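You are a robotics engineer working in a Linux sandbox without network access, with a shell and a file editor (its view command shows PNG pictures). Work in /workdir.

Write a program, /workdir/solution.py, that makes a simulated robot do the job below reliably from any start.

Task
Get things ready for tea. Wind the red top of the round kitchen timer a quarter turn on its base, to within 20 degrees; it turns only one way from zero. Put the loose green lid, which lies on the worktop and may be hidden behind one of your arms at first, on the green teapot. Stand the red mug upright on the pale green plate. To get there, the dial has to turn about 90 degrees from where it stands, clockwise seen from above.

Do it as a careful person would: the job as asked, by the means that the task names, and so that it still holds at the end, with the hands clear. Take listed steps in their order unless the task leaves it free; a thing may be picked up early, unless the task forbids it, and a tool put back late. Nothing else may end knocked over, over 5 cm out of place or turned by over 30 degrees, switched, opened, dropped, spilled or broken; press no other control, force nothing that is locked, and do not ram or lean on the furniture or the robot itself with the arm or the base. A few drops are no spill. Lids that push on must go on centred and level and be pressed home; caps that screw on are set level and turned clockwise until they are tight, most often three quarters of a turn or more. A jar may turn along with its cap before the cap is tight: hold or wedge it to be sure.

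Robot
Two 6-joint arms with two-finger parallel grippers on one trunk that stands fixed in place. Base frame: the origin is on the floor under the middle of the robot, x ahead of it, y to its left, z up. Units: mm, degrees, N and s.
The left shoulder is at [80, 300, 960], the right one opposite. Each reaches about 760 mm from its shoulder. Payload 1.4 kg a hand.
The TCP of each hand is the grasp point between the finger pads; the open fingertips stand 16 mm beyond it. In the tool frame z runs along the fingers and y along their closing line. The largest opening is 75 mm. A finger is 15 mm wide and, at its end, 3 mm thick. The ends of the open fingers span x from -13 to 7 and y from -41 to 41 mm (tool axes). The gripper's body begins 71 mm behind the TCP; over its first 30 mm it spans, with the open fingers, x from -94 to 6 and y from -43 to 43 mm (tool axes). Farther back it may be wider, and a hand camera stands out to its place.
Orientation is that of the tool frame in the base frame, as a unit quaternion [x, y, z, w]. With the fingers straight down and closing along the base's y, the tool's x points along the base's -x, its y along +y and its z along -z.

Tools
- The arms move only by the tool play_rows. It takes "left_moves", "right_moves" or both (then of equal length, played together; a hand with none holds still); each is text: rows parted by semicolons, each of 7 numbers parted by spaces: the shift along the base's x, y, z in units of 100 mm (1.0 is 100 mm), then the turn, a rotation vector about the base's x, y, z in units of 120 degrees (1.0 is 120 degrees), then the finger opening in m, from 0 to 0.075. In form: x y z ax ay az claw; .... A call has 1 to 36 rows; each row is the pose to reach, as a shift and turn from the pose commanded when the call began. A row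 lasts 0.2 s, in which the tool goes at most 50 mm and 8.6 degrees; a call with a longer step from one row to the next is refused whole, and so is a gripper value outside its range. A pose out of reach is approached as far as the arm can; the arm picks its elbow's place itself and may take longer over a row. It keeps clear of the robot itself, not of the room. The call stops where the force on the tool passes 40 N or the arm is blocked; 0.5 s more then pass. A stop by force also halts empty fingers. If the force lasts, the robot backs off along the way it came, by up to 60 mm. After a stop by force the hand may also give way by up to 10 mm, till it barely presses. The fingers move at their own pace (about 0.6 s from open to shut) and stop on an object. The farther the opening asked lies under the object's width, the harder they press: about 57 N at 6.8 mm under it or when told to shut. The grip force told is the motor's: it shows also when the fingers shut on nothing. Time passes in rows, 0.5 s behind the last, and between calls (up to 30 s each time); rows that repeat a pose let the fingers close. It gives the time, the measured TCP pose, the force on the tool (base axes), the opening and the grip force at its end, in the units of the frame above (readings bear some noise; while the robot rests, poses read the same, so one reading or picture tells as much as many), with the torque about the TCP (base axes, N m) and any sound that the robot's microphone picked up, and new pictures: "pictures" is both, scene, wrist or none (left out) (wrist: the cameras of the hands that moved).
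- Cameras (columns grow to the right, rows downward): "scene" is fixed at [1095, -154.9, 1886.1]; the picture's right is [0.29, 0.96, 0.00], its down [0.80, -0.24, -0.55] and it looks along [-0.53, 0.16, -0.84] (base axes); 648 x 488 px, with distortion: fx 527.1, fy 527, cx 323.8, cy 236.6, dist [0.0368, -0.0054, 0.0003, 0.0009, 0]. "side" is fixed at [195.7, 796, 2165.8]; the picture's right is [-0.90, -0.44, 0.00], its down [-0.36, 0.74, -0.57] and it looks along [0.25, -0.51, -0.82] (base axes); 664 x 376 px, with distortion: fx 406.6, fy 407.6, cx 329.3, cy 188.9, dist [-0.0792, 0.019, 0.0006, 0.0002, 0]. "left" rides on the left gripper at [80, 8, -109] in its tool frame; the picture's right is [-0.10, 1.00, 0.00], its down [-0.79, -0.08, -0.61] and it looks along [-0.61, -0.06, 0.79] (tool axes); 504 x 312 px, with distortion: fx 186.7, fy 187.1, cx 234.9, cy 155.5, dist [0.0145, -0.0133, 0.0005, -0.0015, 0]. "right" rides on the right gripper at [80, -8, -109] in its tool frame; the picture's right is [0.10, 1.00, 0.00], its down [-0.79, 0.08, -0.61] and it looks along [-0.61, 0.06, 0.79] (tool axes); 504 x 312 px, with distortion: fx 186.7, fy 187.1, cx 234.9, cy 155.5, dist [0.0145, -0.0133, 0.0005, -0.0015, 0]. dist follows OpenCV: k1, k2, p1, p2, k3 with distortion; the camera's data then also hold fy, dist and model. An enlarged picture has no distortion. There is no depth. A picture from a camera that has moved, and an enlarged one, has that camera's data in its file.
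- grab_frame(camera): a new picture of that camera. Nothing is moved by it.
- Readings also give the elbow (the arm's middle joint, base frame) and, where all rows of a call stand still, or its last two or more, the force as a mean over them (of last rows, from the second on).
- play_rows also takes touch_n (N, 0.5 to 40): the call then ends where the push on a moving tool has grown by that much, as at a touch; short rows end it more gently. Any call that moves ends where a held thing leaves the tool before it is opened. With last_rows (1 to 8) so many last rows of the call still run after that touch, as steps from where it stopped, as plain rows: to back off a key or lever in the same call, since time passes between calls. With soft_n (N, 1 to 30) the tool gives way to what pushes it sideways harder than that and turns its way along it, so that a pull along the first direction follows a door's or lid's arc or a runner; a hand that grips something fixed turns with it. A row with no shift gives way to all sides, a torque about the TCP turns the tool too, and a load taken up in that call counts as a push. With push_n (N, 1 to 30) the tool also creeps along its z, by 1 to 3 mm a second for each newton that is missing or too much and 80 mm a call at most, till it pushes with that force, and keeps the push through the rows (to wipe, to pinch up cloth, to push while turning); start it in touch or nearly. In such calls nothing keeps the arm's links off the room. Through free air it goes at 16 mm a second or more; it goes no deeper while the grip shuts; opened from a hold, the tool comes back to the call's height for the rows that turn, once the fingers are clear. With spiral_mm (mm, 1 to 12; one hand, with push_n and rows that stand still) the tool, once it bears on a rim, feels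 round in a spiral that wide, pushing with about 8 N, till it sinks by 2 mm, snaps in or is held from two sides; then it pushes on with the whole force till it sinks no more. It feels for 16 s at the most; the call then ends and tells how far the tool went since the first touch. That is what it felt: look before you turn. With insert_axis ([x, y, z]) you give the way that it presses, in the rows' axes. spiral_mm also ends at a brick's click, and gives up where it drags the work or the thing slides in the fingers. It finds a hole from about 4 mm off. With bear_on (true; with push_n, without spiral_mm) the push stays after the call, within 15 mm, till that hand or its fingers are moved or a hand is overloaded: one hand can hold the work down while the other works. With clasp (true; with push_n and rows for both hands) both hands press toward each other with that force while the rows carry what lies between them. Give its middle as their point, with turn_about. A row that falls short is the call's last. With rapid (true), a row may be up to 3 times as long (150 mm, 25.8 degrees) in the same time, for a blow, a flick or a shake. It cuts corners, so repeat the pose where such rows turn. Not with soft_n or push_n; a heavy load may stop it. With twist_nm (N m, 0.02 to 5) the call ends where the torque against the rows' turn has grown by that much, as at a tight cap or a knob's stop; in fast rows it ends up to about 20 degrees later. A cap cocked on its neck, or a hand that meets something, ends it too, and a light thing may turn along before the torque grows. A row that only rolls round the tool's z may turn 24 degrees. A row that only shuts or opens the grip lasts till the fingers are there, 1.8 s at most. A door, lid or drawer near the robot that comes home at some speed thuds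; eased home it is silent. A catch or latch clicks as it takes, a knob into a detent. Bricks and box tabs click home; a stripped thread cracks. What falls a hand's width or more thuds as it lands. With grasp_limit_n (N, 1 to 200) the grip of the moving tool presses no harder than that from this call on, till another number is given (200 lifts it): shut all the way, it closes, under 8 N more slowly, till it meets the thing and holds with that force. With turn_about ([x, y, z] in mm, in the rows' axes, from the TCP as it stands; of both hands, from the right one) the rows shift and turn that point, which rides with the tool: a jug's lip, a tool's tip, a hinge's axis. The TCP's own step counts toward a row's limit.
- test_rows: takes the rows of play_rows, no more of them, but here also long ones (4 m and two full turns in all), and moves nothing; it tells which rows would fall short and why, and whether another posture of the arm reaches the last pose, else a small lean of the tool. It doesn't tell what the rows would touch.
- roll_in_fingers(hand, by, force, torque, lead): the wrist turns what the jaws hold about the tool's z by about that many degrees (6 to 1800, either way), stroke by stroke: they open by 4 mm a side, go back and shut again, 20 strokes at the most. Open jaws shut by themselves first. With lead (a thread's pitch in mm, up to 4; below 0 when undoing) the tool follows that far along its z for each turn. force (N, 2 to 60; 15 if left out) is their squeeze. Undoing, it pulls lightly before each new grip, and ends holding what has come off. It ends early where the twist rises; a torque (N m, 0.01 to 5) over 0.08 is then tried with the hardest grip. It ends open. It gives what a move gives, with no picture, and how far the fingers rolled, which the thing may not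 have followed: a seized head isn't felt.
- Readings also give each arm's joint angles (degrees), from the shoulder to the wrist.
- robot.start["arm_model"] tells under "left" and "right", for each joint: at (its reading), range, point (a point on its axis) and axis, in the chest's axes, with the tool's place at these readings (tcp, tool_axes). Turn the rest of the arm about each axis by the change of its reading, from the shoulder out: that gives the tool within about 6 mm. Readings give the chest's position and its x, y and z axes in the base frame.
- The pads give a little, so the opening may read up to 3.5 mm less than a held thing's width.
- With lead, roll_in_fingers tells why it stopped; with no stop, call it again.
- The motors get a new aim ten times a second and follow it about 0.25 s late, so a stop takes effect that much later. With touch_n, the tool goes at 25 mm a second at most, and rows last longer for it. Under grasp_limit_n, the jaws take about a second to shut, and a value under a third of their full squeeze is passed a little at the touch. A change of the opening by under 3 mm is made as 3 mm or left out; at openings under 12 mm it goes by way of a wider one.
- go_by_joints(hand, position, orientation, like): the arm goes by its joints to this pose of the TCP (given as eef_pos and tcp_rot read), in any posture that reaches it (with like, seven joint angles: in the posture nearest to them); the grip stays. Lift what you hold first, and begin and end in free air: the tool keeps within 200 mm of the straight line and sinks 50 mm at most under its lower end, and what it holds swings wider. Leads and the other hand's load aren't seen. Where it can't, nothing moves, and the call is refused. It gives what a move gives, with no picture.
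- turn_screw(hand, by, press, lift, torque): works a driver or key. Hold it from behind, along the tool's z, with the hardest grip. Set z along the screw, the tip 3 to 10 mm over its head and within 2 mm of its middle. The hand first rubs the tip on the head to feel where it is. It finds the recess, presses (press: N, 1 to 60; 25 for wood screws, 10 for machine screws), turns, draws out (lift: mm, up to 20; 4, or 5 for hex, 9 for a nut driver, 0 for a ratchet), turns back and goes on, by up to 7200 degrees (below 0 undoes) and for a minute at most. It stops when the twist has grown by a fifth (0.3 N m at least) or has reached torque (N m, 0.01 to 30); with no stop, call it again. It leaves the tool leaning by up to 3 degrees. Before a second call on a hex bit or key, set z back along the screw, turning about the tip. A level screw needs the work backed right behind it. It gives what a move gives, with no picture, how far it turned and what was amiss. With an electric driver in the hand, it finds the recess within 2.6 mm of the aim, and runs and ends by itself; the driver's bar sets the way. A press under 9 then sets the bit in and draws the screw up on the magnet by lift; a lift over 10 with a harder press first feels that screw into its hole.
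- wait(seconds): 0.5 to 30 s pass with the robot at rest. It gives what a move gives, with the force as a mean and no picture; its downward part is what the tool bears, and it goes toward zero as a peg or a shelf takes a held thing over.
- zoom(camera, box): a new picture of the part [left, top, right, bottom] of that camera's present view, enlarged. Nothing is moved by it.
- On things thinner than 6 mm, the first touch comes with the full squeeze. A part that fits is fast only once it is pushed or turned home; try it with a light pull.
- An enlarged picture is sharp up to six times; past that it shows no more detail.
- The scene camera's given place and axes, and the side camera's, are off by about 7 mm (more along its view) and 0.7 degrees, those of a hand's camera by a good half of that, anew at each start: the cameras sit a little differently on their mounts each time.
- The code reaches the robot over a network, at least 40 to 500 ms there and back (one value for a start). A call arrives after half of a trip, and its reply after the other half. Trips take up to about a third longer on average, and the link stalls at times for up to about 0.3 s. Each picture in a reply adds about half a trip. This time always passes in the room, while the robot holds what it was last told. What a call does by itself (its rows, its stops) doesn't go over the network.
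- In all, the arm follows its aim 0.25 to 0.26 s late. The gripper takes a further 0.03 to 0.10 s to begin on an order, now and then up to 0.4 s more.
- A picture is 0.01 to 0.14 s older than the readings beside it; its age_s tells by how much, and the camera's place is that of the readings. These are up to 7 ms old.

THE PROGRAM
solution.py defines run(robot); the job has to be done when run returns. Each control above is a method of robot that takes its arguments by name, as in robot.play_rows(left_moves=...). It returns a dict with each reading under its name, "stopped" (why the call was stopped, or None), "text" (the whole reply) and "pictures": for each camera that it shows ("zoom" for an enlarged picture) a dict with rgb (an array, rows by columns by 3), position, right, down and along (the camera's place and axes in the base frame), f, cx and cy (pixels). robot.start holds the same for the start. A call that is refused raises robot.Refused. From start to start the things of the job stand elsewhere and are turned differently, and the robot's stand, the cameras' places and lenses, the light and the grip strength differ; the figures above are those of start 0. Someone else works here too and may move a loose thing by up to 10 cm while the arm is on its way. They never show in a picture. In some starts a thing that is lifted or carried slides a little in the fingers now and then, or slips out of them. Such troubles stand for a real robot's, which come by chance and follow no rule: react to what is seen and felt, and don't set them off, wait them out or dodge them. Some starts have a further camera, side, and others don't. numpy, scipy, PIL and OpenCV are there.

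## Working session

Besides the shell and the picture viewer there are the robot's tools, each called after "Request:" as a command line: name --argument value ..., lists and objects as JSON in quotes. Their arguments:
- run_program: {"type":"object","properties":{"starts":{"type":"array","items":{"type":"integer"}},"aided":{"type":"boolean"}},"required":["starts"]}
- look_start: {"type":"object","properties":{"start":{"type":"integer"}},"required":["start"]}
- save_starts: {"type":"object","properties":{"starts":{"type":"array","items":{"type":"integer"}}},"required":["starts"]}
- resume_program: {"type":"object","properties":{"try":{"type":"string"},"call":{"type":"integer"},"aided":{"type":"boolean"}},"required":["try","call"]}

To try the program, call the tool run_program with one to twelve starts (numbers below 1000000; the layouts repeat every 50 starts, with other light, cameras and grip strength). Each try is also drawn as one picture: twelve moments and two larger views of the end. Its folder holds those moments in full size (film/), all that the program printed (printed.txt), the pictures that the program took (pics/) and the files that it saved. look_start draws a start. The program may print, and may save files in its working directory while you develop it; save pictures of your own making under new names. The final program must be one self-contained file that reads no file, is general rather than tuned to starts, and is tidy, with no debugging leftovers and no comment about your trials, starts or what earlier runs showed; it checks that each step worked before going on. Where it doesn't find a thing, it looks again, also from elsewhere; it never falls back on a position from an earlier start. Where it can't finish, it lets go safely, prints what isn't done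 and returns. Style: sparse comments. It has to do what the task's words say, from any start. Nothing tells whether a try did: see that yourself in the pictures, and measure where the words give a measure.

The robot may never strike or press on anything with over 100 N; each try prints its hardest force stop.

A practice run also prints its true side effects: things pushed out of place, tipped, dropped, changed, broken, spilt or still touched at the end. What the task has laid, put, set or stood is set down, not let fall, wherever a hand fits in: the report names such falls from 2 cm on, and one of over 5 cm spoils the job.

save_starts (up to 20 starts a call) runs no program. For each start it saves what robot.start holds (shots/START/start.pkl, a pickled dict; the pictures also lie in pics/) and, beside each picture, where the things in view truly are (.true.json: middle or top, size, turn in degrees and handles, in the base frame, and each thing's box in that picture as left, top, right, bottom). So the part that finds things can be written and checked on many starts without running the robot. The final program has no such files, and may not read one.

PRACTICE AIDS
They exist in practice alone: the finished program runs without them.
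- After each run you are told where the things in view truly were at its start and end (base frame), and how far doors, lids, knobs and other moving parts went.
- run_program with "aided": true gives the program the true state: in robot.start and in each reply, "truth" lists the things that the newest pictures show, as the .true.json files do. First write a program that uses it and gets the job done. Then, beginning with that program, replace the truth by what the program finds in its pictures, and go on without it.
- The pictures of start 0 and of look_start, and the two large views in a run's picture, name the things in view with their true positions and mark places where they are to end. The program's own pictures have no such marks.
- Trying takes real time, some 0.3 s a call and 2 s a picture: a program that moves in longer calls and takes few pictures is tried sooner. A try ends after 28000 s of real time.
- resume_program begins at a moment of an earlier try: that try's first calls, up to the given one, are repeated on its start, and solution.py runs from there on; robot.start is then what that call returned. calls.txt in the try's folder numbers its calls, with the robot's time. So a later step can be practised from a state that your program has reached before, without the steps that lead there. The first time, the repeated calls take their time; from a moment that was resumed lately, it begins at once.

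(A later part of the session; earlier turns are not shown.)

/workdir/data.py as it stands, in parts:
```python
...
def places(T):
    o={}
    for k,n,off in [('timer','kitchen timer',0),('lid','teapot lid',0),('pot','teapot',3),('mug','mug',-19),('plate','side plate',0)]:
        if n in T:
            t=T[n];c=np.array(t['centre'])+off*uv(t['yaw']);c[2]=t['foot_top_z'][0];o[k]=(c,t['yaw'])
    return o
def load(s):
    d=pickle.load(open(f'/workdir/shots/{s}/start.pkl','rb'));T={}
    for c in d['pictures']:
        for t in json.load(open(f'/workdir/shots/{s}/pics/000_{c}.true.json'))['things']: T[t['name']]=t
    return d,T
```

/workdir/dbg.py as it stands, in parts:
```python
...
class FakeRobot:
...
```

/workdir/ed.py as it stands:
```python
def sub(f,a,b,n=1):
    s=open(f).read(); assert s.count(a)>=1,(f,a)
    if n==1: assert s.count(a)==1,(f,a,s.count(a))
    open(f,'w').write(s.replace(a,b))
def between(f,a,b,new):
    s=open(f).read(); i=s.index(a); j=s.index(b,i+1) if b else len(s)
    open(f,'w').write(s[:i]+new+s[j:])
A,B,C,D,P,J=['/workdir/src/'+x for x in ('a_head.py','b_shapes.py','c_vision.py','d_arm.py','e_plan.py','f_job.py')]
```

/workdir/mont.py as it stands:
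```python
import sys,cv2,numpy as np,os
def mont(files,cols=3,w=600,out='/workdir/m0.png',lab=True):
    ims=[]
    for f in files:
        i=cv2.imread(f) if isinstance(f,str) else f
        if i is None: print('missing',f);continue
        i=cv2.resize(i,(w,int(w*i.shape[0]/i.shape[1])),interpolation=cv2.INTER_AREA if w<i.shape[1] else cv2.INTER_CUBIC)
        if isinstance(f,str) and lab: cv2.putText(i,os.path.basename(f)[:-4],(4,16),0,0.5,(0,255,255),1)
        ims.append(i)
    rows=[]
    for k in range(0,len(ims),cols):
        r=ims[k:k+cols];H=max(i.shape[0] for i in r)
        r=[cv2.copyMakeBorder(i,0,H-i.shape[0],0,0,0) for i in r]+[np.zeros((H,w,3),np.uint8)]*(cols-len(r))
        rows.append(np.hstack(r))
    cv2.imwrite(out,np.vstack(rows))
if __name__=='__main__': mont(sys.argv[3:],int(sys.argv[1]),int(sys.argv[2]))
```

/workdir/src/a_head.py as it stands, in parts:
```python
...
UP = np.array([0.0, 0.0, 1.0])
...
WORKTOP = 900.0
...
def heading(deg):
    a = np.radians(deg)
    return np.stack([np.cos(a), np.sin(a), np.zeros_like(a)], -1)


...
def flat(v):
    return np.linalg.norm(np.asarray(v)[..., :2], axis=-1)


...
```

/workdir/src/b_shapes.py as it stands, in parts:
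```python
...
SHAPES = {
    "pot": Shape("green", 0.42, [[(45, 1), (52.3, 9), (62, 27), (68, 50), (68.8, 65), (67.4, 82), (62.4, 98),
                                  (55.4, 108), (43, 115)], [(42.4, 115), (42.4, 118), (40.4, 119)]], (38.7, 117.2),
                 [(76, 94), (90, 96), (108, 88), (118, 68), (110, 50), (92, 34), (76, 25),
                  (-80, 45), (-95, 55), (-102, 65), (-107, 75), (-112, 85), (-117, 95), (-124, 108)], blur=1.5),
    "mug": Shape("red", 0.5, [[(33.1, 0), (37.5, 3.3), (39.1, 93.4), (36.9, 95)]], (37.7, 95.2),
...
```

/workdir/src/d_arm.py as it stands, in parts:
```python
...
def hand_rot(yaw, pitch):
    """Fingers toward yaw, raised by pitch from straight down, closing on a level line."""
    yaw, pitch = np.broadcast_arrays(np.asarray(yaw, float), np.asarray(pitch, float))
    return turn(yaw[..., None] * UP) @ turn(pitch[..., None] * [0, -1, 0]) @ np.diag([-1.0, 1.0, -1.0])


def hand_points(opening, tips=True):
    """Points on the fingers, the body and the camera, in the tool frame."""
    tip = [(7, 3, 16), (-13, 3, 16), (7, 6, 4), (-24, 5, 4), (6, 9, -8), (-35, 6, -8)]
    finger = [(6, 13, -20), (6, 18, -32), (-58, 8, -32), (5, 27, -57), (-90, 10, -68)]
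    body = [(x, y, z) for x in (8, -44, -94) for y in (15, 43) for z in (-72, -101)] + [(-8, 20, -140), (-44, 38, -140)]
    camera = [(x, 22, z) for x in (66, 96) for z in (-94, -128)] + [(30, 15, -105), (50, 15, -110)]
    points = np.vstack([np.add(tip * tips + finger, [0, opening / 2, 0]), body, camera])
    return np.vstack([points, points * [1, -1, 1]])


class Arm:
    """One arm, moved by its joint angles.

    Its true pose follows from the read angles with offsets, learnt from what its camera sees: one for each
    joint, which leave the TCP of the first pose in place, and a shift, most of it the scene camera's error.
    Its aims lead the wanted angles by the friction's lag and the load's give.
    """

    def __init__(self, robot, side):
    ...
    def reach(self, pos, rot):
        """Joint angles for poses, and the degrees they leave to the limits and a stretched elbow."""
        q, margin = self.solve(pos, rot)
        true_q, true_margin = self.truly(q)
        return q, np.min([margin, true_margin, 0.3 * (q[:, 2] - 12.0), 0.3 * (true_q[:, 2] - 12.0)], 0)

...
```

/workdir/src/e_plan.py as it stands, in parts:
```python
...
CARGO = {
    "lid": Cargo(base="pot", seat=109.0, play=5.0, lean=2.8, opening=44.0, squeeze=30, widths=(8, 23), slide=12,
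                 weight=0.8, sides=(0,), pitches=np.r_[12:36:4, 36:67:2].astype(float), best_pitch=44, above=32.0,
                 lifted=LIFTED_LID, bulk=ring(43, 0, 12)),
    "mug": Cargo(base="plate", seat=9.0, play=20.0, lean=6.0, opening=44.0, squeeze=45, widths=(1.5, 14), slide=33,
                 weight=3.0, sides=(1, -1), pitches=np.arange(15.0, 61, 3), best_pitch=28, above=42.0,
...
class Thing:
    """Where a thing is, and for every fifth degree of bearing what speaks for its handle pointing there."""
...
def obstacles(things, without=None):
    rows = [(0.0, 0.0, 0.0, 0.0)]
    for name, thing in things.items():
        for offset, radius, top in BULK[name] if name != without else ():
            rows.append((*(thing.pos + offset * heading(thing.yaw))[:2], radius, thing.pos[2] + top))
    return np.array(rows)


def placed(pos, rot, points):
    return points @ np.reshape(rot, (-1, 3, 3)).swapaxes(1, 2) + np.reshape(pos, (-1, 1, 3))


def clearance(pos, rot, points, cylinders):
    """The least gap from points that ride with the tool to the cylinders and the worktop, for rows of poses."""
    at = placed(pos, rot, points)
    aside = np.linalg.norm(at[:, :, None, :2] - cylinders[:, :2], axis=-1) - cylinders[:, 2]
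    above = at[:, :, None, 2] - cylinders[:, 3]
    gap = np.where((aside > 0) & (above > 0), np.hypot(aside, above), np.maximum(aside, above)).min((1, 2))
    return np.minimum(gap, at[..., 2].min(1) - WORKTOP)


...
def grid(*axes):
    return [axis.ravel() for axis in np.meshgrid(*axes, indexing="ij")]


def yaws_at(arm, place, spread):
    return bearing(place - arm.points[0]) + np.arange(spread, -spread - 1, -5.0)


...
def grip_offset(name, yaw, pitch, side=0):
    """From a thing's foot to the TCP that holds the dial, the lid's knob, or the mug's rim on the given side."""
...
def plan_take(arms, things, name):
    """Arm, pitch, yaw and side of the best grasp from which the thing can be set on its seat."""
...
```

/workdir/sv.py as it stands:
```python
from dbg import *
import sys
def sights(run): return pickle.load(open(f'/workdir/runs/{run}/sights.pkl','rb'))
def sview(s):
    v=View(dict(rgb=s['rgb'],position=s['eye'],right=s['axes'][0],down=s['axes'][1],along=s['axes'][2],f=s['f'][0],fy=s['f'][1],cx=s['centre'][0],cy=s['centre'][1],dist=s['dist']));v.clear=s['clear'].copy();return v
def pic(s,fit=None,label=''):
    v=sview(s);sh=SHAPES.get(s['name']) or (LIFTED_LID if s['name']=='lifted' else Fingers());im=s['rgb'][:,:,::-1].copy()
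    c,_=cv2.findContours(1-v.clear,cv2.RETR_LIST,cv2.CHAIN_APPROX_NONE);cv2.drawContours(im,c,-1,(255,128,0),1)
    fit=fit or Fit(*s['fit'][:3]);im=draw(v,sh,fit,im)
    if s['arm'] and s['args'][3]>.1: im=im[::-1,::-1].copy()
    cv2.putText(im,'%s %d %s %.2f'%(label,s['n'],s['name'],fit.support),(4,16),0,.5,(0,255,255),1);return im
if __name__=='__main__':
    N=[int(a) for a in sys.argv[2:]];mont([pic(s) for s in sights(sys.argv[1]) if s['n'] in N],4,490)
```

View /workdir/m0.png

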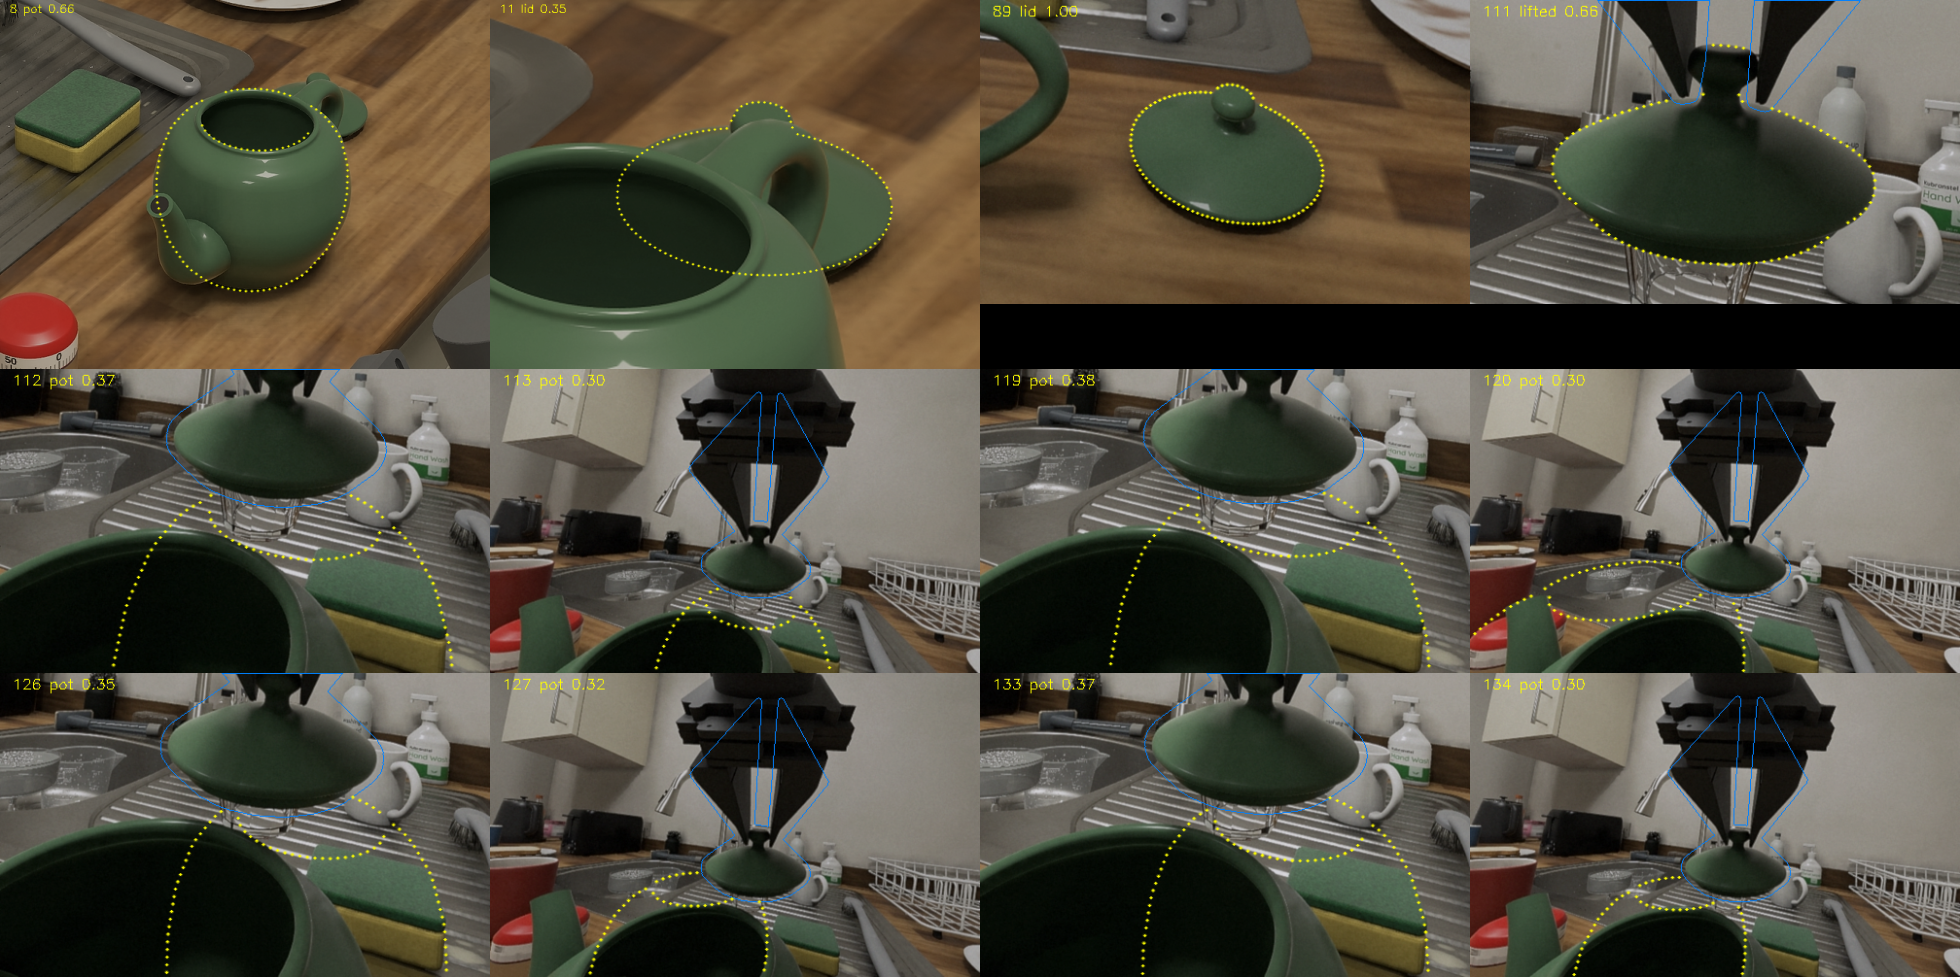

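```bash
cd /workdir && awk '$1>=84 && $1<=113' runs/042_start170/trace.txt | grep -v 'lid far\|confirm scene lid' | cut -c1-200; cat runs/042_start170/calls.txt | sed -n 86,113p | cut -c1-150
```

```text
 88 134.8   see lid wrist off [4.1 0.3 4.5] tilt [1.5 5.2] sup 0.30 score 0.56 
 88 134.8 confirm right lid [ 720. -255.  900.] None | true [nan nan nan] yaw None tilt None
 89 134.8   see lid wrist off [ 24.8  -8.4 -29.1] tilt [0.8 5. ] sup 1.00 score 0.98 
 89 134.8 confirm right lid [ 590. -370.  900.] (array([nan, nan, nan]), np.float64(0.0), np.float64(0.0)) | true [nan nan nan] yaw None tilt None
 89 134.8 plan_take ['right', 44.0, -7.7, 0.0]
 90 140.9   grip 44.0 -> 44.0 0.0
 91 144.1   play r 7 by [  69.6  -59.8 -100.7] err [ 0.4  1.1 -1.8] q [-8.  8. 99. 30. 90.  0.] F [1.7 0.5 0.8]  
 94 144.1   see lid wrist off [ 49.3  -1.6 -28.5] tilt [1.6 3.8] sup 0.89 score 0.95 
 96 147.3   see lid wrist off [ 1.1 -0.  -0.4] tilt [1.  3.7] sup 0.84 score 0.95 
 96 147.3   learn r [ -0.1  -0.1  -0.9  -3.5   0.2  -0.4 -56.1   6.1   4.4] 
 97 150.0   play r 6 by [ 83.9  -9.4 -31.4] err [-1.3  0.4 -1.5] q [-7. 29. 76. 34. 90.  0.] F [-8.6  1.2 -2.9]  
 98 150.0   see lid wrist off [-0.7  3.8  1.6] tilt [ 0.7 -0.6] sup 0.80 score 0.87 
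 98 150.0   learn r [ -0.1   0.1  -0.9  -3.6  -0.2  -1.3 -55.4   2.3   3.4] 
 99 153.2   play r 4 by [ 56.2  -2.6 -18.1] err [-1.1 -1.8 -1.1] q [-7. 47. 50. 43. 91.  1.] F [-9.   1.3 -2.2]  
100 153.2   see lid wrist off [0.7 1.3 1.9] tilt [ 0.1 -0.2] sup 0.85 score 0.82 
100 153.2   learn r [ -0.1   0.3  -0.9  -3.7  -0.3  -1.4 -56.1   1.2   1.9] 
101 157.0   play r 2 by [1.7 3.  2.9] err [-1.1  0.1 -3.5] q [-7. 47. 51. 43. 91.  2.] F [-1.  -0.1 -0.8] W 
102 160.2   play r 2 by [ 1.1 -0.1  3.5] err [ 0.1  0.4 -1.7] q [-7. 47. 49. 44. 91.  2.] F [ 4.1 -0.5  1.8] W 
103 160.2   see lid wrist off [ 0.2 -1.3  0. ] tilt [-0.1 -0.5] sup 0.91 score 0.83 
103 160.2   learn r [ -0.1   0.3  -0.9  -3.7  -0.3  -1.4 -56.1   2.3   2.2] 
104 164.7   play r 5 by [ -0.1  -1.5 -30.3] err [ 0.7  0.6 -0.9] q [-7. 46. 59. 35. 91.  2.] F [-2.2  0.6 -1.1] W 
105 164.7   see lid wrist off [ 1.7  0.8 -1.5] tilt [1.2 0.8] sup 0.61 score 0.69 
106 167.1   grip 0.0 -> 18.9 29.7
106 167.1 plan_slide [0.0, 0.0, 0.0]
107 169.0   play r 5 by [-0.  0. 30.] err [-0.7  0.1 -6.1] q [-7. 47. 51. 42. 91.  2.] F [-8.   0.6 -3.9]  0.8
108 169.0   see lifted wrist off [0.1 0.9 0.6] tilt [0.4 0.5] sup 0.74 score 0.74 
108 169.0   hold [27.4  0.8 29.9] tilt 1.3 to seat [ -14.6 -184.4  -84.6] | true [nan nan nan] None
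108 169.0 plan_put [12.0]
109 175.5   play r 21 by [  6.4 182.4 119.2] err [ 0.  -1.6  2.5] q [10. 45. 34. 48. 88. -1.] F [-1.6 -0.4 -1.2]  0.8
111 175.5   see lifted wrist off [-0.2 -0.3 -0.4] tilt [-0.   0.3] sup 0.66 score 0.69 
111 175.5   hold [27.9  0.5 29.9] tilt 11.2 to seat [ 0.1 -1.8 37.8] | true [nan nan nan] None
112 175.5   see pot wrist off [11.  -9.5  0.3] tilt [-0.   1.1] sup 0.37 score 0.46 
113 175.5   see pot wrist off [1.1 0.3 0.6] tilt [0.2 0.7] sup 0.30 score 0.45 WIDE
113 175.5 RECOVER Trouble the pot isn't where it was
86 137.2 s zoom
87 137.8 s grab_frame
88 138.5 s zoom
89 139.1 s zoom
90 140.9 s play_rows
91 144.1 s play_rows
92 144.4 s grab_frame
93 145.0 s zoom
94 145.6 s zoom
95 147.3 s wait
96 147.6 s zoom
97 150.0 s play_rows
98 150.4 s zoom
99 153.2 s play_rows
100 153.5 s zoom
101 157.0 s play_rows
102 160.2 s play_rows
103 160.5 s zoom
104 164.7 s play_rows
105 165.1 s zoom
106 167.1 s play_rows
107 169.0 s play_rows
108 169.3 s zoom
109 175.5 s play_rows
110 175.9 s grab_frame
111 176.4 s zoom
112 177.1 s zoom
113 177.9 s zoom
```

View /workdir/runs/042_start170/film.png

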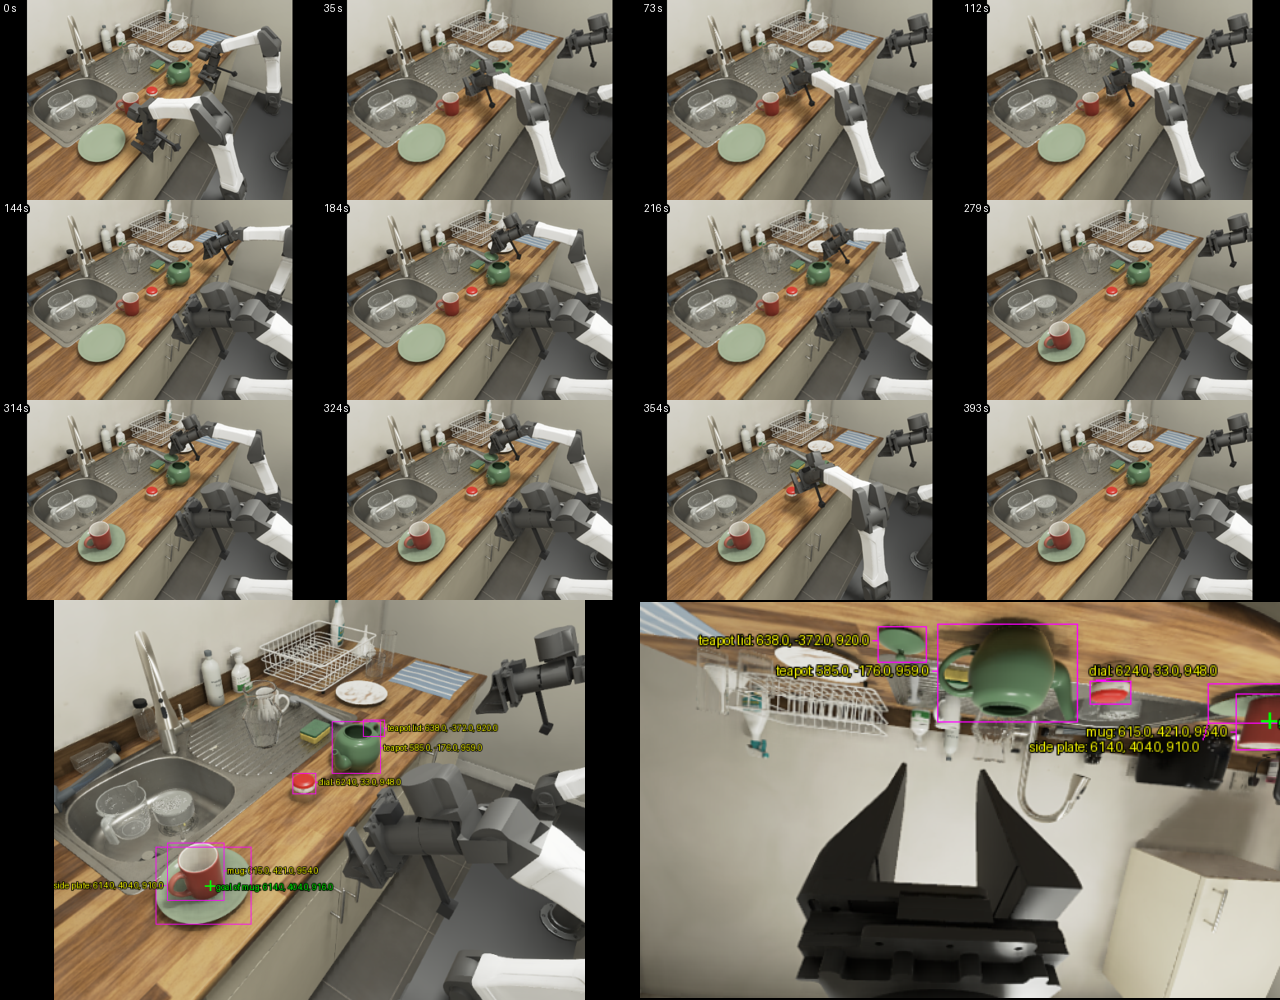

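```bash
cd /workdir && cp -r src old/src8 && grep -h "TRUTH moved" runs/*/trace.txt | python3 -c "
import sys,re,numpy as np
for l in sys.stdin:
    m=re.findall(r'\[([^\]]*)\]',l)
    a,b=[np.array([float(x) for x in s.replace(',',' ').split()]) for s in m[:2]]
    d=np.linalg.norm((b-a)[:2])
    if d>25 and abs(a[2]-b[2])<3: print(l.split('moved')[1].split('[')[0],a[:2],(b-a)[:2],round(d))
" | sort | uniq | head -60; cat dbg.py | head -40; cat t66.py | head -60; cat data.py | head -40
```

```text
 mug  [512. 199.] [ 11. -82.] 83
 mug  [517. 203.] [ 17. -55.] 58
 mug  [534. 148.] [  8. -31.] 32
 mug  [570. 200.] [-41.  32.] 52
 mug  [576. 220.] [-8. 58.] 59
 mug  [580. 211.] [ 14. -59.] 61
 mug  [590. 144.] [-25.  -9.] 27
 mug  [600. 204.] [ 50. -11.] 51
 mug  [602. 244.] [-10. -65.] 66
 mug  [655. 222.] [-22.  65.] 69
 mug  [656. 166.] [-66. -22.] 70
 mug  [663. 252.] [-15.  62.] 64
 mug  [666. 135.] [-26. -87.] 91
 mug  [666. 135.] [53. 25.] 59
 mug  [686. 213.] [  1. -92.] 92
 teapot  [ 448. -243.] [ 20. -94.] 96
 teapot  [ 587. -158.] [30. 53.] 61
 teapot lid  [ 502. -274.] [38. -6.] 38
 teapot lid  [ 540. -280.] [-12.  22.] 25
 teapot lid  [ 603. -345.] [-37.  84.] 92
 teapot lid  [ 629. -451.] [ 1. 67.] 67
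 teapot lid  [ 629. -451.] [21. 46.] 51
 teapot lid  [ 642. -399.] [-33.  50.] 60
 teapot lid  [ 647. -376.] [-27.  47.] 54
 teapot lid  [ 657. -327.] [-49.  86.] 99
 teapot lid  [ 663. -386.] [-67.  -2.] 67
 teapot lid  [ 664. -398.] [-1. 54.] 54
 teapot lid  [ 668. -344.] [-43.  40.] 59
 teapot lid  [ 681. -329.] [-15. -54.] 56
 teapot lid  [ 681. -329.] [19. 22.] 29
 teapot lid  [ 700. -307.] [19. 25.] 31
import pickle,glob
exec(compile(''.join(open(f).read() for f in sorted(glob.glob('/workdir/src/[a-y]_*.py'))),'SRC','exec'))
from data import *
from mont import mont
np.set_printoptions(precision=2,suppress=True,linewidth=200)
def draw(view,shape,fit,img=None,col=(0,255,255),z=1,normals=False):
    img=cv2.resize(view.rgb[:,:,::-1].astype(np.uint8),None,fx=z,fy=z) if img is None else img
    p,n=shape.outline(view,fit.pos,fit.rot)
    U=view.project(p@fit.rot.T+fit.pos)
    for u,nn in zip(U[view.holds(U)],n[view.holds(U)]):
        if normals: cv2.line(img,tuple((u*z).astype(int)),tuple((u*z+6*nn).astype(int)),(255,0,255))
        cv2.circle(img,tuple(np.round(((u+.5)*z-.5)*8).astype(int)),8,col,-1,cv2.LINE_AA,3)
    return img
class FakeRobot:
    def __init__(s,d): s.start=d
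import cv2,glob,numpy as np,re
np.set_printoptions(precision=2,suppress=True,linewidth=200)
rows={}
for d in sorted(glob.glob('/workdir/shots/*'))+sorted(glob.glob('/workdir/runs/0[23]*')):
    s=int(re.findall(r'\d+',d)[-1]);ran='runs' in d
    for c in ('scene','left','right'):
        im=cv2.imread(f'{d}/pics/000_{c}.png')
        if im is None: continue
        im=im[...,::-1].astype(np.float32);m=im.mean((0,1));g=im.mean(2)/m.mean()*90
        noise=np.median(np.abs(cv2.filter2D(g,-1,np.outer([1,-2,1],[1,-2,1]).astype(np.float32)/6)))/.6745
        gr=lambda x:np.percentile(np.hypot(cv2.Sobel(x,-1,1,0),cv2.Sobel(x,-1,0,1)),99.3)
        rows[s,c]=(m.mean(),np.log(m[0]/m[1]),np.log(m[2]/m[1]),noise,gr(g)/gr(cv2.GaussianBlur(g,(0,0),1.5)),ran)
for cams in (('scene',),('left','right')):
    K=[k for k in rows if k[1] in cams];A=np.array([rows[k] for k in K]);print(cams,len(K))
    for j,n in enumerate(('bright','red','blue','noise','sharp')):
        o=np.argsort(A[:,j]);f=lambda i:'%d%s%s:%.2f'%(K[i][0],K[i][1][0],'*' if A[i,5] else '',A[i,j])
        print(' ',n,'med %.2f'%np.median(A[:,j]),'low',*map(f,o[:5]),'| high',*map(f,o[::-1][:5]))
import pickle,json,numpy as np
def uv(yaw): return np.array([np.cos(np.radians(yaw)),np.sin(np.radians(yaw)),0])
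def places(T):
    o={}
    for k,n,off in [('timer','kitchen timer',0),('lid','teapot lid',0),('pot','teapot',3),('mug','mug',-19),('plate','side plate',0)]:
        if n in T:
            t=T[n];c=np.array(t['centre'])+off*uv(t['yaw']);c[2]=t['foot_top_z'][0];o[k]=(c,t['yaw'])
    return o
def load(s):
    d=pickle.load(open(f'/workdir/shots/{s}/start.pkl','rb'));T={}
    for c in d['pictures']:
        for t in json.load(open(f'/workdir/shots/{s}/pics/000_{c}.true.json'))['things']: T[t['name']]=t
    return d,T
```

```bash
cd /workdir && ls shots | tr '\n' ' '; cat t65.py | head -50; cat t60.py | head -70
```

```text
0 1 10 11 12 13 14 15 150 151 152 153 154 155 156 157 158 159 16 160 161 162 163 164 165 166 167 168 169 17 170 171 172 173 174 175 176 177 178 179 18 180 181 182 183 184 185 186 187 188 189 19 2 20 21 22 23 24 25 26 27 28 29 3 30 31 32 33 34 35 36 37 38 39 4 5 6 7 8 9 from sv import *
import glob,os,sys
from multiprocessing import Pool
cv2.setNumThreads(1)
def one(run):
    S=sights(run);out=[];seen=set();side=iter(('left','right'))
    G={c:(Camera if c=='scene' else HandCamera).usual/cv2.imread(f'/workdir/runs/{run}/pics/000_{c}.png')[...,::-1].mean((0,1)) for c in ('scene','left','right')}
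    for k,s in enumerate(S):
        if s['n'] in seen or s['args'][2][0]>60: continue
        seen.add(s['n'])
        cam=next(side) if s['name']=='fingers' else 'scene' if s['args'][3]<.1 else s['arm'][0]
        if s['name']=='timer' and s['n']>13 and k%4: continue
        sh=SHAPES.get(s['name']) or (LIFTED_LID if s['name']=='lifted' else Fingers())
        v=sview(dict(s,rgb=s['rgb']*G[cam]));f=locate(v,sh,*s['args'])
        out.append((run,s['n'],s['name']+('_seated' if s['name']=='lid' and s['args'][0][2]>950 else ''),cam=='scene',s['fit'][2],f.support,s['fit'][3],f.score,np.linalg.norm(f.pos-s['fit'][0])))
    return out
if __name__=='__main__':
    runs=[os.path.basename(d) for d in sorted(glob.glob('/workdir/runs/03[789]_*'))]
    with Pool(2) as p: R=sum(p.map(one,runs,1),[])
    pickle.dump(R,open('t65.pkl','wb'))
    for key in sorted({r[2:4] for r in R}):
        g=[r for r in R if r[2:4]==key and max(r[4],r[5])>.45];a=np.array([r[4:] for r in g]);P=[0,5,50]
        print(key,len(a),'sup',np.percentile(a[:,0],P),np.percentile(a[:,1],P),'score',np.percentile(a[:,2],P),np.percentile(a[:,3],P),'moved',np.percentile(a[:,4],[50,95,100]))
from ed import *
sub(B,'''        self.radius, self.middle = flat(self.points).max(), UP * (self.points[:, 2].min() + self.points[:, 2].max()) / 2
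''','''        self.radius, self.middle = flat(self.points).max(), UP * (self.points[:, 2].min() + self.points[:, 2].max()) / 2
''')
sub(B,'''        found = [along_path(edge, view.project(edge @ rot.T + pos), gap * view.scale(pos) / count) for edge, gap in edges]
''','''        step = view.scale(pos) / count
        found = [along_path(line, view.project(line @ rot.T + pos), gap * step) for line, gap in lines]
''')
sub(B,'edges = [(front + 50.5 * UP, 260.0)]','lines = [(front + 50.5 * UP, 260.0)]')
sub(B,'edges += [(front[::-1]','lines += [(front[::-1]')
sub(B,'edges += [(31.0 *','lines += [(31.0 *')
sub(B,'''    "timer": TimerTop("red", 0.48, [[(30.85, 50.4), (30.6, 52), (27.9, 57.6), (23.5, 59.5), (19.5, 61.5)]], foot=(31, 22)),
''','''    "timer": TimerTop("red", 0.48, [[(30.85, 50.4), (30.6, 52), (27.9, 57.6), (23.5, 59.5), (19.5, 61.5)]],
                      foot=(31, 22)),
''')
sub(C,'''    return max((locate(view, shape, pos + shape.middle - rot @ shape.middle + 0.2 * tilt_of(rot) * UP, rot, (15, 9, 18), 5.0)
                for rot in turns), key=Fit.worth)
''','''    poses = [(pos + shape.middle - rot @ shape.middle + 0.2 * tilt_of(rot) * UP, rot) for rot in turns]
    return max((locate(view, shape, *pose, (15, 9, 18), 5.0) for pose in poses), key=Fit.worth)
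''')
sub(C,'''    paper = cv2.medianBlur(np.tile(cv2.dilate(np.percentile(light, 80, axis=0)[None].astype(np.float32), np.ones((1, 7))), 3), 5)
''','''    paper = cv2.dilate(np.percentile(light, 80, axis=0)[None].astype(np.float32), np.ones((1, 7)))
    paper = cv2.medianBlur(np.tile(paper, 3), 5)
''')
sub(C,'''        (read_pos, read_rot), (pos, rot) = self.first_reading if pic is self.first else self.arm.reading, self.arm.pose()
''','''        read_pos, read_rot = self.first_reading if pic is self.first else self.arm.reading
        pos, rot = self.arm.pose()
''')
sub(C,'''        return fit.support > 0.75
''','')
sub(D,'''    tip = [(7, half + 3, 16), (-13, half + 3, 16), (7, half + 6, 4), (-24, half + 5, 4), (6, half + 9, -8), (-35, half + 6, -8)]
    finger = [(6, half + 13, -20), (6, half + 18, -32), (-58, half + 8, -32), (5, half + 27, -57), (-90, half + 10, -68)]
''','''    tip = [(7, 3, 16), (-13, 3, 16), (7, 6, 4), (-24, 5, 4), (6, 9, -8), (-35, 6, -8)]
    finger = [(6, 13, -20), (6, 18, -32), (-58, 8, -32), (5, 27, -57), (-90, 10, -68)]
''')
sub(D,'''    half = opening / 2
''','')
sub(D,'''    points = np.array(tip * tips + finger + body + camera, float)
''','''    points = np.vstack([np.add(tip * tips + finger, [0, opening / 2, 0]), body, camera])
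''')
sub(D,'''            step = np.degrees(np.linalg.solve(jac @ jac.swapaxes(1, 2) + 25 * np.eye(6), jac @ error[..., None]))[..., 0]
''','''            damped = jac @ jac.swapaxes(1, 2) + 25 * np.eye(6)
            step = np.degrees(np.linalg.solve(damped, jac @ error[..., None]))[..., 0]
''')
sub(D,'''"""Set the offsets so that a point seen comes to its place and, to within lean degrees, what is seen as up is up.
''','''"""Set the offsets so that a point seen comes to its place, and the seen up is up to within lean degrees.
''')
sub(D,'''"""By how many mm the hand may be off sideways, also from things near a place: the scene camera's error varies."""''','''"""By how many mm the hand may be off sideways near a place, as the scene camera's error varies."""''')
between(P,'Cargo = namedtuple','LONGEST_STROKE','''Cargo = namedtuple("Cargo", "base seat play lean opening squeeze widths slide weight "
                            "sides pitches best_pitch above lifted bulk")
CARGO = {
    "lid": Cargo(base="pot", seat=109.0, play=5.0, lean=2.8, opening=44.0, squeeze=30, widths=(8, 23), slide=12,
                 weight=0.8, sides=(0,), pitches=np.r_[12:36:4, 36:67:2].astype(float), best_pitch=44, above=32.0,
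                 lifted=LIFTED_LID, bulk=ring(43, 0, 12)),
    "mug": Cargo(base="plate", seat=9.0, play=20.0, lean=6.0, opening=44.0, squeeze=45, widths=(1.5, 14), slide=33,
                 weight=3.0, sides=(1, -1), pitches=np.arange(15.0, 61, 3), best_pitch=28, above=42.0,
                 lifted=SHAPES["mug"], bulk=np.vstack([ring(39, 0, 12), ring(70, 20, 16)])),
}
''')
sub(P,'''    gap = np.where(placed(pos, rot, points)[..., 2].min(1) < WORKTOP + 4, -np.inf, clearance(pos, rot, points, cylinders))
''','''    lowest = placed(pos, rot, points)[..., 2].min(1)
    gap = np.where(lowest < WORKTOP + 4, -np.inf, clearance(pos, rot, points, cylinders))
''')
sub(P,'''            windows = sliding_window_view(cost.reshape(len(pitches), -1), int(np.ceil(wanted / strokes / 5)) + 1, axis=1)
''','''            span = int(np.ceil(wanted / strokes / 5)) + 1
            windows = sliding_window_view(cost.reshape(len(pitches), -1), span, axis=1)
''')
sub(P,'''    place, rays = things["timer"].pos + 27 * UP, far[:, None] * (heading(side + off) + np.outer(np.tan(np.radians(dip)), UP))
''','''    place = things["timer"].pos + 27 * UP
    rays = far[:, None] * (heading(side + off) + np.outer(np.tan(np.radians(dip)), UP))
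```

```bash
cd /workdir && cat > t70.py <<'EOF'
from dbg import *
import sys,time
from multiprocessing import Pool
def dense(opening, step=5.0):
    def line(pts):
        pts=np.array(pts,float);L=np.r_[0,np.cumsum(np.linalg.norm(np.diff(pts,axis=0),axis=1))]
        return lambda t:np.stack([np.interp(t*L[-1],L,c) for c in pts.T],1)
    t=np.linspace(0,1,22)
    front=line([(7,3,16),(7,6,4),(6,9,-8),(6,13,-20),(6,18,-32),(5,27,-57)])(t);back=line([(-13,3,16),(-24,5,4),(-58,8,-32),(-90,10,-68)])(t)
    P=[front+s*(back-front) for s in np.linspace(0,1,10)]+[front*[1,s,1] for s in (0,.33,.66)]
    P=np.vstack(P)+[0,opening/2,0]
    B=[(x,y,z) for x in np.linspace(8,-94,12) for y in (0,11,22,33,43) for z in (-72,-86,-101) if z==-72 or y==43 or x==8]
    C=[(x,y,z) for x in (66,81,96) for y in (0,11,22) for z in (-94,-111,-128)]+[(x,y,-105-(x-30)/4) for x in (20,30,40,50,60) for y in (0,15)]+[(-8,20,-140),(-44,38,-140)]
    P=np.vstack([P,B,C]);return np.vstack([P,P*[1,-1,1]])
FOOT={"timer":[(0,31)],"lid":[(0,43)],"pot":[(0,69),(80,8),(100,8),(118,8),(-80,18),(-100,14),(-120,10)],"mug":[(0,39),(50,7),(68,7)],"plate":[(0,100)]}
def overlap(name,things,gap=4):
    a=things[name]
    for n,b in things.items():
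        if n==name: continue
        fa,fb=FOOT[name],FOOT[n]
        if {n,name}=={'lid','pot'}:
            f=[(0,57),(76,9),(95,-10),(-75,0)]
            fa,fb=(fa,f) if n=='pot' else (f,fb)
        for o1,r1 in fa:
            for o2,r2 in fb:
                if flat(a.pos+o1*heading(a.yaw)-b.pos-o2*heading(b.yaw))<r1+r2+gap: return True
    return False
def layout(s):
    d,T=load(s);things={}
    for n,(c,yaw) in places(T).items():
        things[n]=Thing(np.r_[c[:2],WORKTOP]);things[n].handle[int(round(yaw/5))%72]=1
    return d,things
def cases(s,N,seed=0):
    d,things=layout(s);rng=np.random.default_rng(s+1000*seed);out=[]
    if len(things)<5: return d,[]
    while len(out)<N:
        name=rng.choice(['lid','lid','mug','mug','pot']);th={k:Thing(v.pos.copy()) for k,v in things.items()}
        for k in th: th[k].handle=things[k].handle
        th[name].pos=th[name].pos+rng.uniform(50,100)*heading(rng.uniform(0,360))
        if overlap(name,th) or not 470<th[name].pos[0]<720: continue
        out.append((name,th))
    return d,out
def one(s):
    d,C=cases(s,12);R=[]
    if not C: return R
    arms=[Arm(FakeRobot(d),x) for x in ('left','right')]
    for i,(moved,th) in enumerate(C):
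        for name in ('lid','mug'):
            if name=='mug' and moved!='mug' or name=='lid' and moved=='mug': continue
            try:
                arm,pitch,yaw,side,*op=plan_take(arms,th,name)
                pos,rot=th[name].pos+grip_offset(name,yaw,pitch,side),hand_rot(yaw,pitch);op=op[0] if op else 44.
                R.append((s,i,moved,name,arm.side,pitch,yaw,op,clearance(pos,rot,hand_points(op),obstacles(th,name))[0],clearance(pos,rot,dense(op),obstacles(th,name))[0]))
            except Trouble as e: R.append((s,i,moved,name,'-',0,0,0,np.nan,np.nan))
    return R
if __name__=='__main__':
    with Pool(2) as p: R=sum(p.map(one,range(40),1),[])
    pickle.dump(R,open('t70.pkl','wb'))
    for key in sorted({r[2:4] for r in R}):
        g=np.array([r[-2:] for r in R if r[2:4]==key]);print(key,len(g),'none',np.isnan(g[:,0]).sum(),'model gap <0,5,12',[(g[:,0]<t).sum() for t in (0,5,12)],'dense gap <-5,0,5,12',[(g[:,1]<t).sum() for t in (-5,0,5,12)])
    for r in R:
        if not r[-1]>5: print(*[round(float(x)) if isinstance(x,float) and x==x else x for x in r])
EOF
time OMP_NUM_THREADS=1 OPENBLAS_NUM_THREADS=1 python t70.py
```

```text
(np.str_('lid'), 'lid') 191 none 0 model gap <0,5,12 [np.int64(2), np.int64(4), np.int64(8)] dense gap <-5,0,5,12 [np.int64(3), np.int64(4), np.int64(7), np.int64(11)]
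(np.str_('mug'), 'mug') 174 none 6 model gap <0,5,12 [np.int64(0), np.int64(0), np.int64(1)] dense gap <-5,0,5,12 [np.int64(0), np.int64(0), np.int64(0), np.int64(1)]
(np.str_('pot'), 'lid') 115 none 0 model gap <0,5,12 [np.int64(1), np.int64(2), np.int64(13)] dense gap <-5,0,5,12 [np.int64(1), np.int64(1), np.int64(3), np.int64(13)]
10 4 pot lid right 52 -13 44 0 -9
16 3 lid lid right 42 66 44 8 0
16 6 lid lid right 44 61 44 9 2
16 11 lid lid right 36 23 44 3 -6
17 9 mug mug - 0 0 0 nan nan
18 4 pot lid right 52 31 44 6 2
18 11 lid lid right 40 41 44 0 -8
19 4 pot lid right 36 -4 44 3 1
20 8 lid lid right 38 -11 44 -1 -11
20 9 lid lid right 58 59 44 4 1
20 11 lid lid right 48 25 44 5 -1
27 5 mug mug - 0 0 0 nan nan
27 10 mug mug - 0 0 0 nan nan
28 8 mug mug - 0 0 0 nan nan
34 2 mug mug - 0 0 0 nan nan
36 1 mug mug - 0 0 0 nan nan
real	1m29.629s
user	2m48.833s
sys	0m5.003s
```

```bash
cd /workdir && cat > t71.py <<'EOF'
from t70 import *
R=pickle.load(open('t70.pkl','rb'))
for r in R:
    if r[-1]!=r[-1] or r[-1]<0:
        d,C=cases(r[0],12);th=C[r[1]][1];print(r[:4],{k:(*np.round(v.pos[:2]).astype(int).tolist(),int(v.yaw)) for k,v in th.items()}, 'reach L %.0f R %.0f'%tuple(flat(th[r[3]].pos-[80,y,0]) for y in (300,-300)))
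print('start reach of mug', sorted(round(min(flat(layout(s)[1]['mug'].pos-[80,y,0]) for y in (300,-300))) for s in range(40))[-8:])
print('start x', {n:(min(v:=[layout(s)[1][n].pos[0] for s in range(40) if n in layout(s)[1]]).round(),max(v).round()) for n in SHAPES})
EOF
python t71.py
```

```text
(10, 4, np.str_('pot'), 'lid') {'timer': (488, 24, 295), 'lid': (659, -387, 70), 'pot': (626, -257, 270), 'mug': (615, 192, 30), 'plate': (586, 454, 255)} reach L 898 R 585
(16, 11, np.str_('lid'), 'lid') {'timer': (439, -40, 320), 'lid': (497, -392, 355), 'pot': (449, -246, 290), 'mug': (499, 174, 255), 'plate': (461, 381, 310)} reach L 808 R 427
(17, 9, np.str_('mug'), 'mug') {'timer': (561, 131, 95), 'lid': (708, -344, 180), 'pot': (674, -99, 5), 'mug': (717, 134, 60), 'plate': (622, 424, 350)} reach L 658 R 771
(18, 11, np.str_('lid'), 'lid') {'timer': (543, 6, 155), 'lid': (570, -333, 270), 'pot': (581, -191, 255), 'mug': (617, 232, 185), 'plate': (559, 517, 100)} reach L 801 R 491
(20, 8, np.str_('lid'), 'lid') {'timer': (625, 31, 255), 'lid': (616, -305, 175), 'pot': (585, -179, 270), 'mug': (642, 177, 45), 'plate': (614, 404, 170)} reach L 808 R 536
(20, 11, np.str_('lid'), 'lid') {'timer': (625, 31, 255), 'lid': (677, -296, 175), 'pot': (585, -179, 270), 'mug': (642, 177, 45), 'plate': (614, 404, 170)} reach L 844 R 597
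(27, 5, np.str_('mug'), 'mug') {'timer': (560, 136, 340), 'lid': (714, -403, 260), 'pot': (641, -164, 255), 'mug': (701, 75, 100), 'plate': (647, 449, 335)} reach L 660 R 725
(27, 10, np.str_('mug'), 'mug') {'timer': (560, 136, 340), 'lid': (714, -403, 260), 'pot': (641, -164, 255), 'mug': (690, 23, 100), 'plate': (647, 449, 335)} reach L 670 R 690
(28, 8, np.str_('mug'), 'mug') {'timer': (494, 130, 50), 'lid': (655, -372, 105), 'pot': (591, -158, 50), 'mug': (699, 92, 10), 'plate': (624, 450, 185)} reach L 653 R 733
(34, 2, np.str_('mug'), 'mug') {'timer': (514, 92, 65), 'lid': (645, -390, 270), 'pot': (616, -175, 140), 'mug': (717, 150, 85), 'plate': (609, 406, 70)} reach L 655 R 780
(36, 1, np.str_('mug'), 'mug') {'timer': (611, 28, 20), 'lid': (697, -378, 315), 'pot': (659, -178, 30), 'mug': (699, 97, 145), 'plate': (615, 457, 110)} reach L 652 R 736
start reach of mug [585, 591, 592, 605, 606, 607, 610, 617]
start x {'pot': (np.float64(449.0), np.float64(675.0)), 'mug': (np.float64(486.0), np.float64(682.0)), 'plate': (np.float64(445.0), np.float64(647.0)), 'lid': (np.float64(480.0), np.float64(714.0)), 'timer': (np.float64(439.0), np.float64(665.0))}
```

```bash
cd /workdir && cat ed.py && cat > e36.py <<'EOF'
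from ed import *
between(D,'def hand_points','class Arm:','''def hand_points(opening, tips=True):
    """Points on the fingers, the body and the camera, in the tool frame, too close for a handle to pass between."""
    front = np.linspace((6.5, 3, 16), (6.5, 24, -60), 9) + np.outer([0, 0, 0, 0, 0, 1, 2, 3, 4], [0, 1, 0])
    finger = np.linspace(front, np.linspace((-13, 3, 16), (-90, 10, -68), 9), 4).reshape(-1, 3)
    finger = np.vstack([finger, front[4:] * [1, 0.2, 1]]) + [0, opening / 2, 0]
    body = [(x, 43, -72) for x in range(-94, 0, 17)] + [(8, y, z) for y in (10, 27, 43) for z in (-72, -86, -101)]
    body += [(-94, 15, -72), (-94, 43, -101), (-44, 43, -101), (-8, 20, -140), (-44, 38, -140)]
    camera = [(x, y, z) for x in (66, 81, 96) for y in (7, 22) for z in (-94, -128)] + [(30, 10, -105), (48, 10, -110)]
    points = np.vstack([finger[finger[:, 2] < (20 if tips else -15)], body, camera])
    return np.vstack([points, points * [1, -1, 1]])


''')
sub(P,'''    at = placed(pos, rot, points)
    aside = np.linalg.norm(at[:, :, None, :2] - cylinders[:, :2], axis=-1) - cylinders[:, 2]
    above = at[:, :, None, 2] - cylinders[:, 3]
    gap = np.where((aside > 0) & (above > 0), np.hypot(aside, above), np.maximum(aside, above)).min((1, 2))
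    return np.minimum(gap, at[..., 2].min(1) - WORKTOP)
''','''    xs, ys, zs = np.moveaxis(placed(pos, rot, points), -1, 0).astype(np.float32)
    least = zs.min(1) - WORKTOP
    for x, y, radius, top in cylinders:
        aside, above = np.sqrt((xs - x) ** 2 + (ys - y) ** 2) - radius, zs - top
        gaps = np.where((aside > 0) & (above > 0), np.sqrt(aside ** 2 + above ** 2), np.maximum(aside, above))
        least = np.minimum(least, gaps.min(1))
    return least
''')
sub(P,'''    rows = [(0.0, 0.0, 0.0, 0.0)]
''','''    rows = []
''')
sub(P,'''    return np.array(rows)
''','''    return np.array(rows, np.float32).reshape(-1, 4)
''')
EOF
python e36.py && time OMP_NUM_THREADS=1 OPENBLAS_NUM_THREADS=1 python t70.py
```

```text
def sub(f,a,b,n=1):
    s=open(f).read(); assert s.count(a)>=1,(f,a)
    if n==1: assert s.count(a)==1,(f,a,s.count(a))
    open(f,'w').write(s.replace(a,b))
def between(f,a,b,new):
    s=open(f).read(); i=s.index(a); j=s.index(b,i+1) if b else len(s)
    open(f,'w').write(s[:i]+new+s[j:])
A,B,C,D,P,J=['/workdir/src/'+x for x in ('a_head.py','b_shapes.py','c_vision.py','d_arm.py','e_plan.py','f_job.py')]
(np.str_('lid'), 'lid') 191 none 0 model gap <0,5,12 [np.int64(2), np.int64(6), np.int64(11)] dense gap <-5,0,5,12 [np.int64(2), np.int64(2), np.int64(7), np.int64(11)]
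(np.str_('mug'), 'mug') 174 none 6 model gap <0,5,12 [np.int64(0), np.int64(0), np.int64(1)] dense gap <-5,0,5,12 [np.int64(0), np.int64(0), np.int64(0), np.int64(1)]
(np.str_('pot'), 'lid') 115 none 0 model gap <0,5,12 [np.int64(1), np.int64(3), np.int64(13)] dense gap <-5,0,5,12 [np.int64(1), np.int64(1), np.int64(3), np.int64(13)]
10 4 pot lid right 40 -23 44 -4.513501 -8.317871
16 3 lid lid right 52 66 44 4.4296246 2.8252363
16 6 lid lid right 42 61 44 4.949848 2.060317
16 11 lid lid right 50 63 44 1.645401 1.645401
17 9 mug mug - 0 0 0 nan nan
18 4 pot lid right 52 36 44 4.811693 2.812689
18 11 lid lid right 58 36 44 -3.911767 -5.0610185
19 4 pot lid right 36 -9 44 0.82440186 0.82440186
20 8 lid lid right 38 -16 44 -4.6317816 -9.480935
20 9 lid lid right 58 59 44 2.4084911 1.0426178
20 11 lid lid right 42 5 44 5.294385 1.5068377
27 5 mug mug - 0 0 0 nan nan
27 10 mug mug - 0 0 0 nan nan
28 8 mug mug - 0 0 0 nan nan
34 2 mug mug - 0 0 0 nan nan
36 1 mug mug - 0 0 0 nan nan
real	1m20.417s
user	2m36.179s
sys	0m1.081s
```

```bash
cd /workdir && cat > t72.py <<'EOF'
from t70 import *
R=pickle.load(open('t70.pkl','rb'))
for r in R:
    if r[-1]<5:
        d,C=cases(r[0],12);th=C[r[1]][1];arm=Arm(FakeRobot(d),'right');thing=th['lid'];out=[]
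        for op,pit,spread in ((44,CARGO['lid'].pitches,75),(30,CARGO['lid'].pitches,75),(30,np.r_[-12:36:4,36:73:2].astype(float),75),(30,CARGO['lid'].pitches,110)):
            pitch,yaw=grid(pit,yaws_at(arm,thing.pos,spread));pos,rot=thing.pos+grip_offset('lid',yaw,pitch),hand_rot(yaw,pitch)
            ok=np.minimum(arm.reach(pos,rot)[1],arm.reach(pos+32*UP,rot)[1])>1.5
            g=np.where(ok,clearance(pos,rot,dense(op),obstacles(th,'lid')),-99);k=g.argmax();out.append('%5.1f (p%3d y%4d)'%(g[k],pitch[k],yaw[k]))
        print(r[:2],*out)
EOF
python t72.py
```

```text
(10, 4)  -6.2 (p 42 y -28)  -2.6 (p 62 y  46)  -2.6 (p 62 y  46)  -2.6 (p 62 y  46)
(16, 3)  10.8 (p 16 y -14)  10.4 (p 56 y  65)  10.4 (p 56 y  65)  10.4 (p 56 y  65)
(16, 6)  14.5 (p 16 y -13)  14.5 (p 16 y -13)  14.5 (p 16 y -13)  14.5 (p 16 y -13)
(16, 11)   2.2 (p 58 y  63)   5.4 (p 58 y  28)   5.4 (p 58 y  28)   5.4 (p 58 y  28)
(18, 4)   4.2 (p 58 y  41)  10.6 (p 56 y  41)  10.6 (p 56 y  41)  10.6 (p 56 y  41)
(18, 11)  -0.9 (p 24 y -43)   2.1 (p 60 y  41)   2.1 (p 60 y  41)   2.1 (p 60 y  41)
(19, 4)   0.8 (p 36 y   0)   3.0 (p 58 y  50)   3.0 (p 58 y  50)   3.0 (p 58 y  50)
(20, 8)  -5.1 (p 36 y -25)  -3.0 (p 62 y  64)  -3.0 (p 62 y  64)  -3.0 (p 62 y  64)
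(20, 9)   1.6 (p 60 y  59)   7.2 (p 56 y  59)   7.2 (p 56 y  59)   7.2 (p 56 y  59)
(20, 11)   7.3 (p 56 y  45)  11.6 (p 56 y  45)  11.6 (p 56 y  45)  11.6 (p 56 y  45)
```

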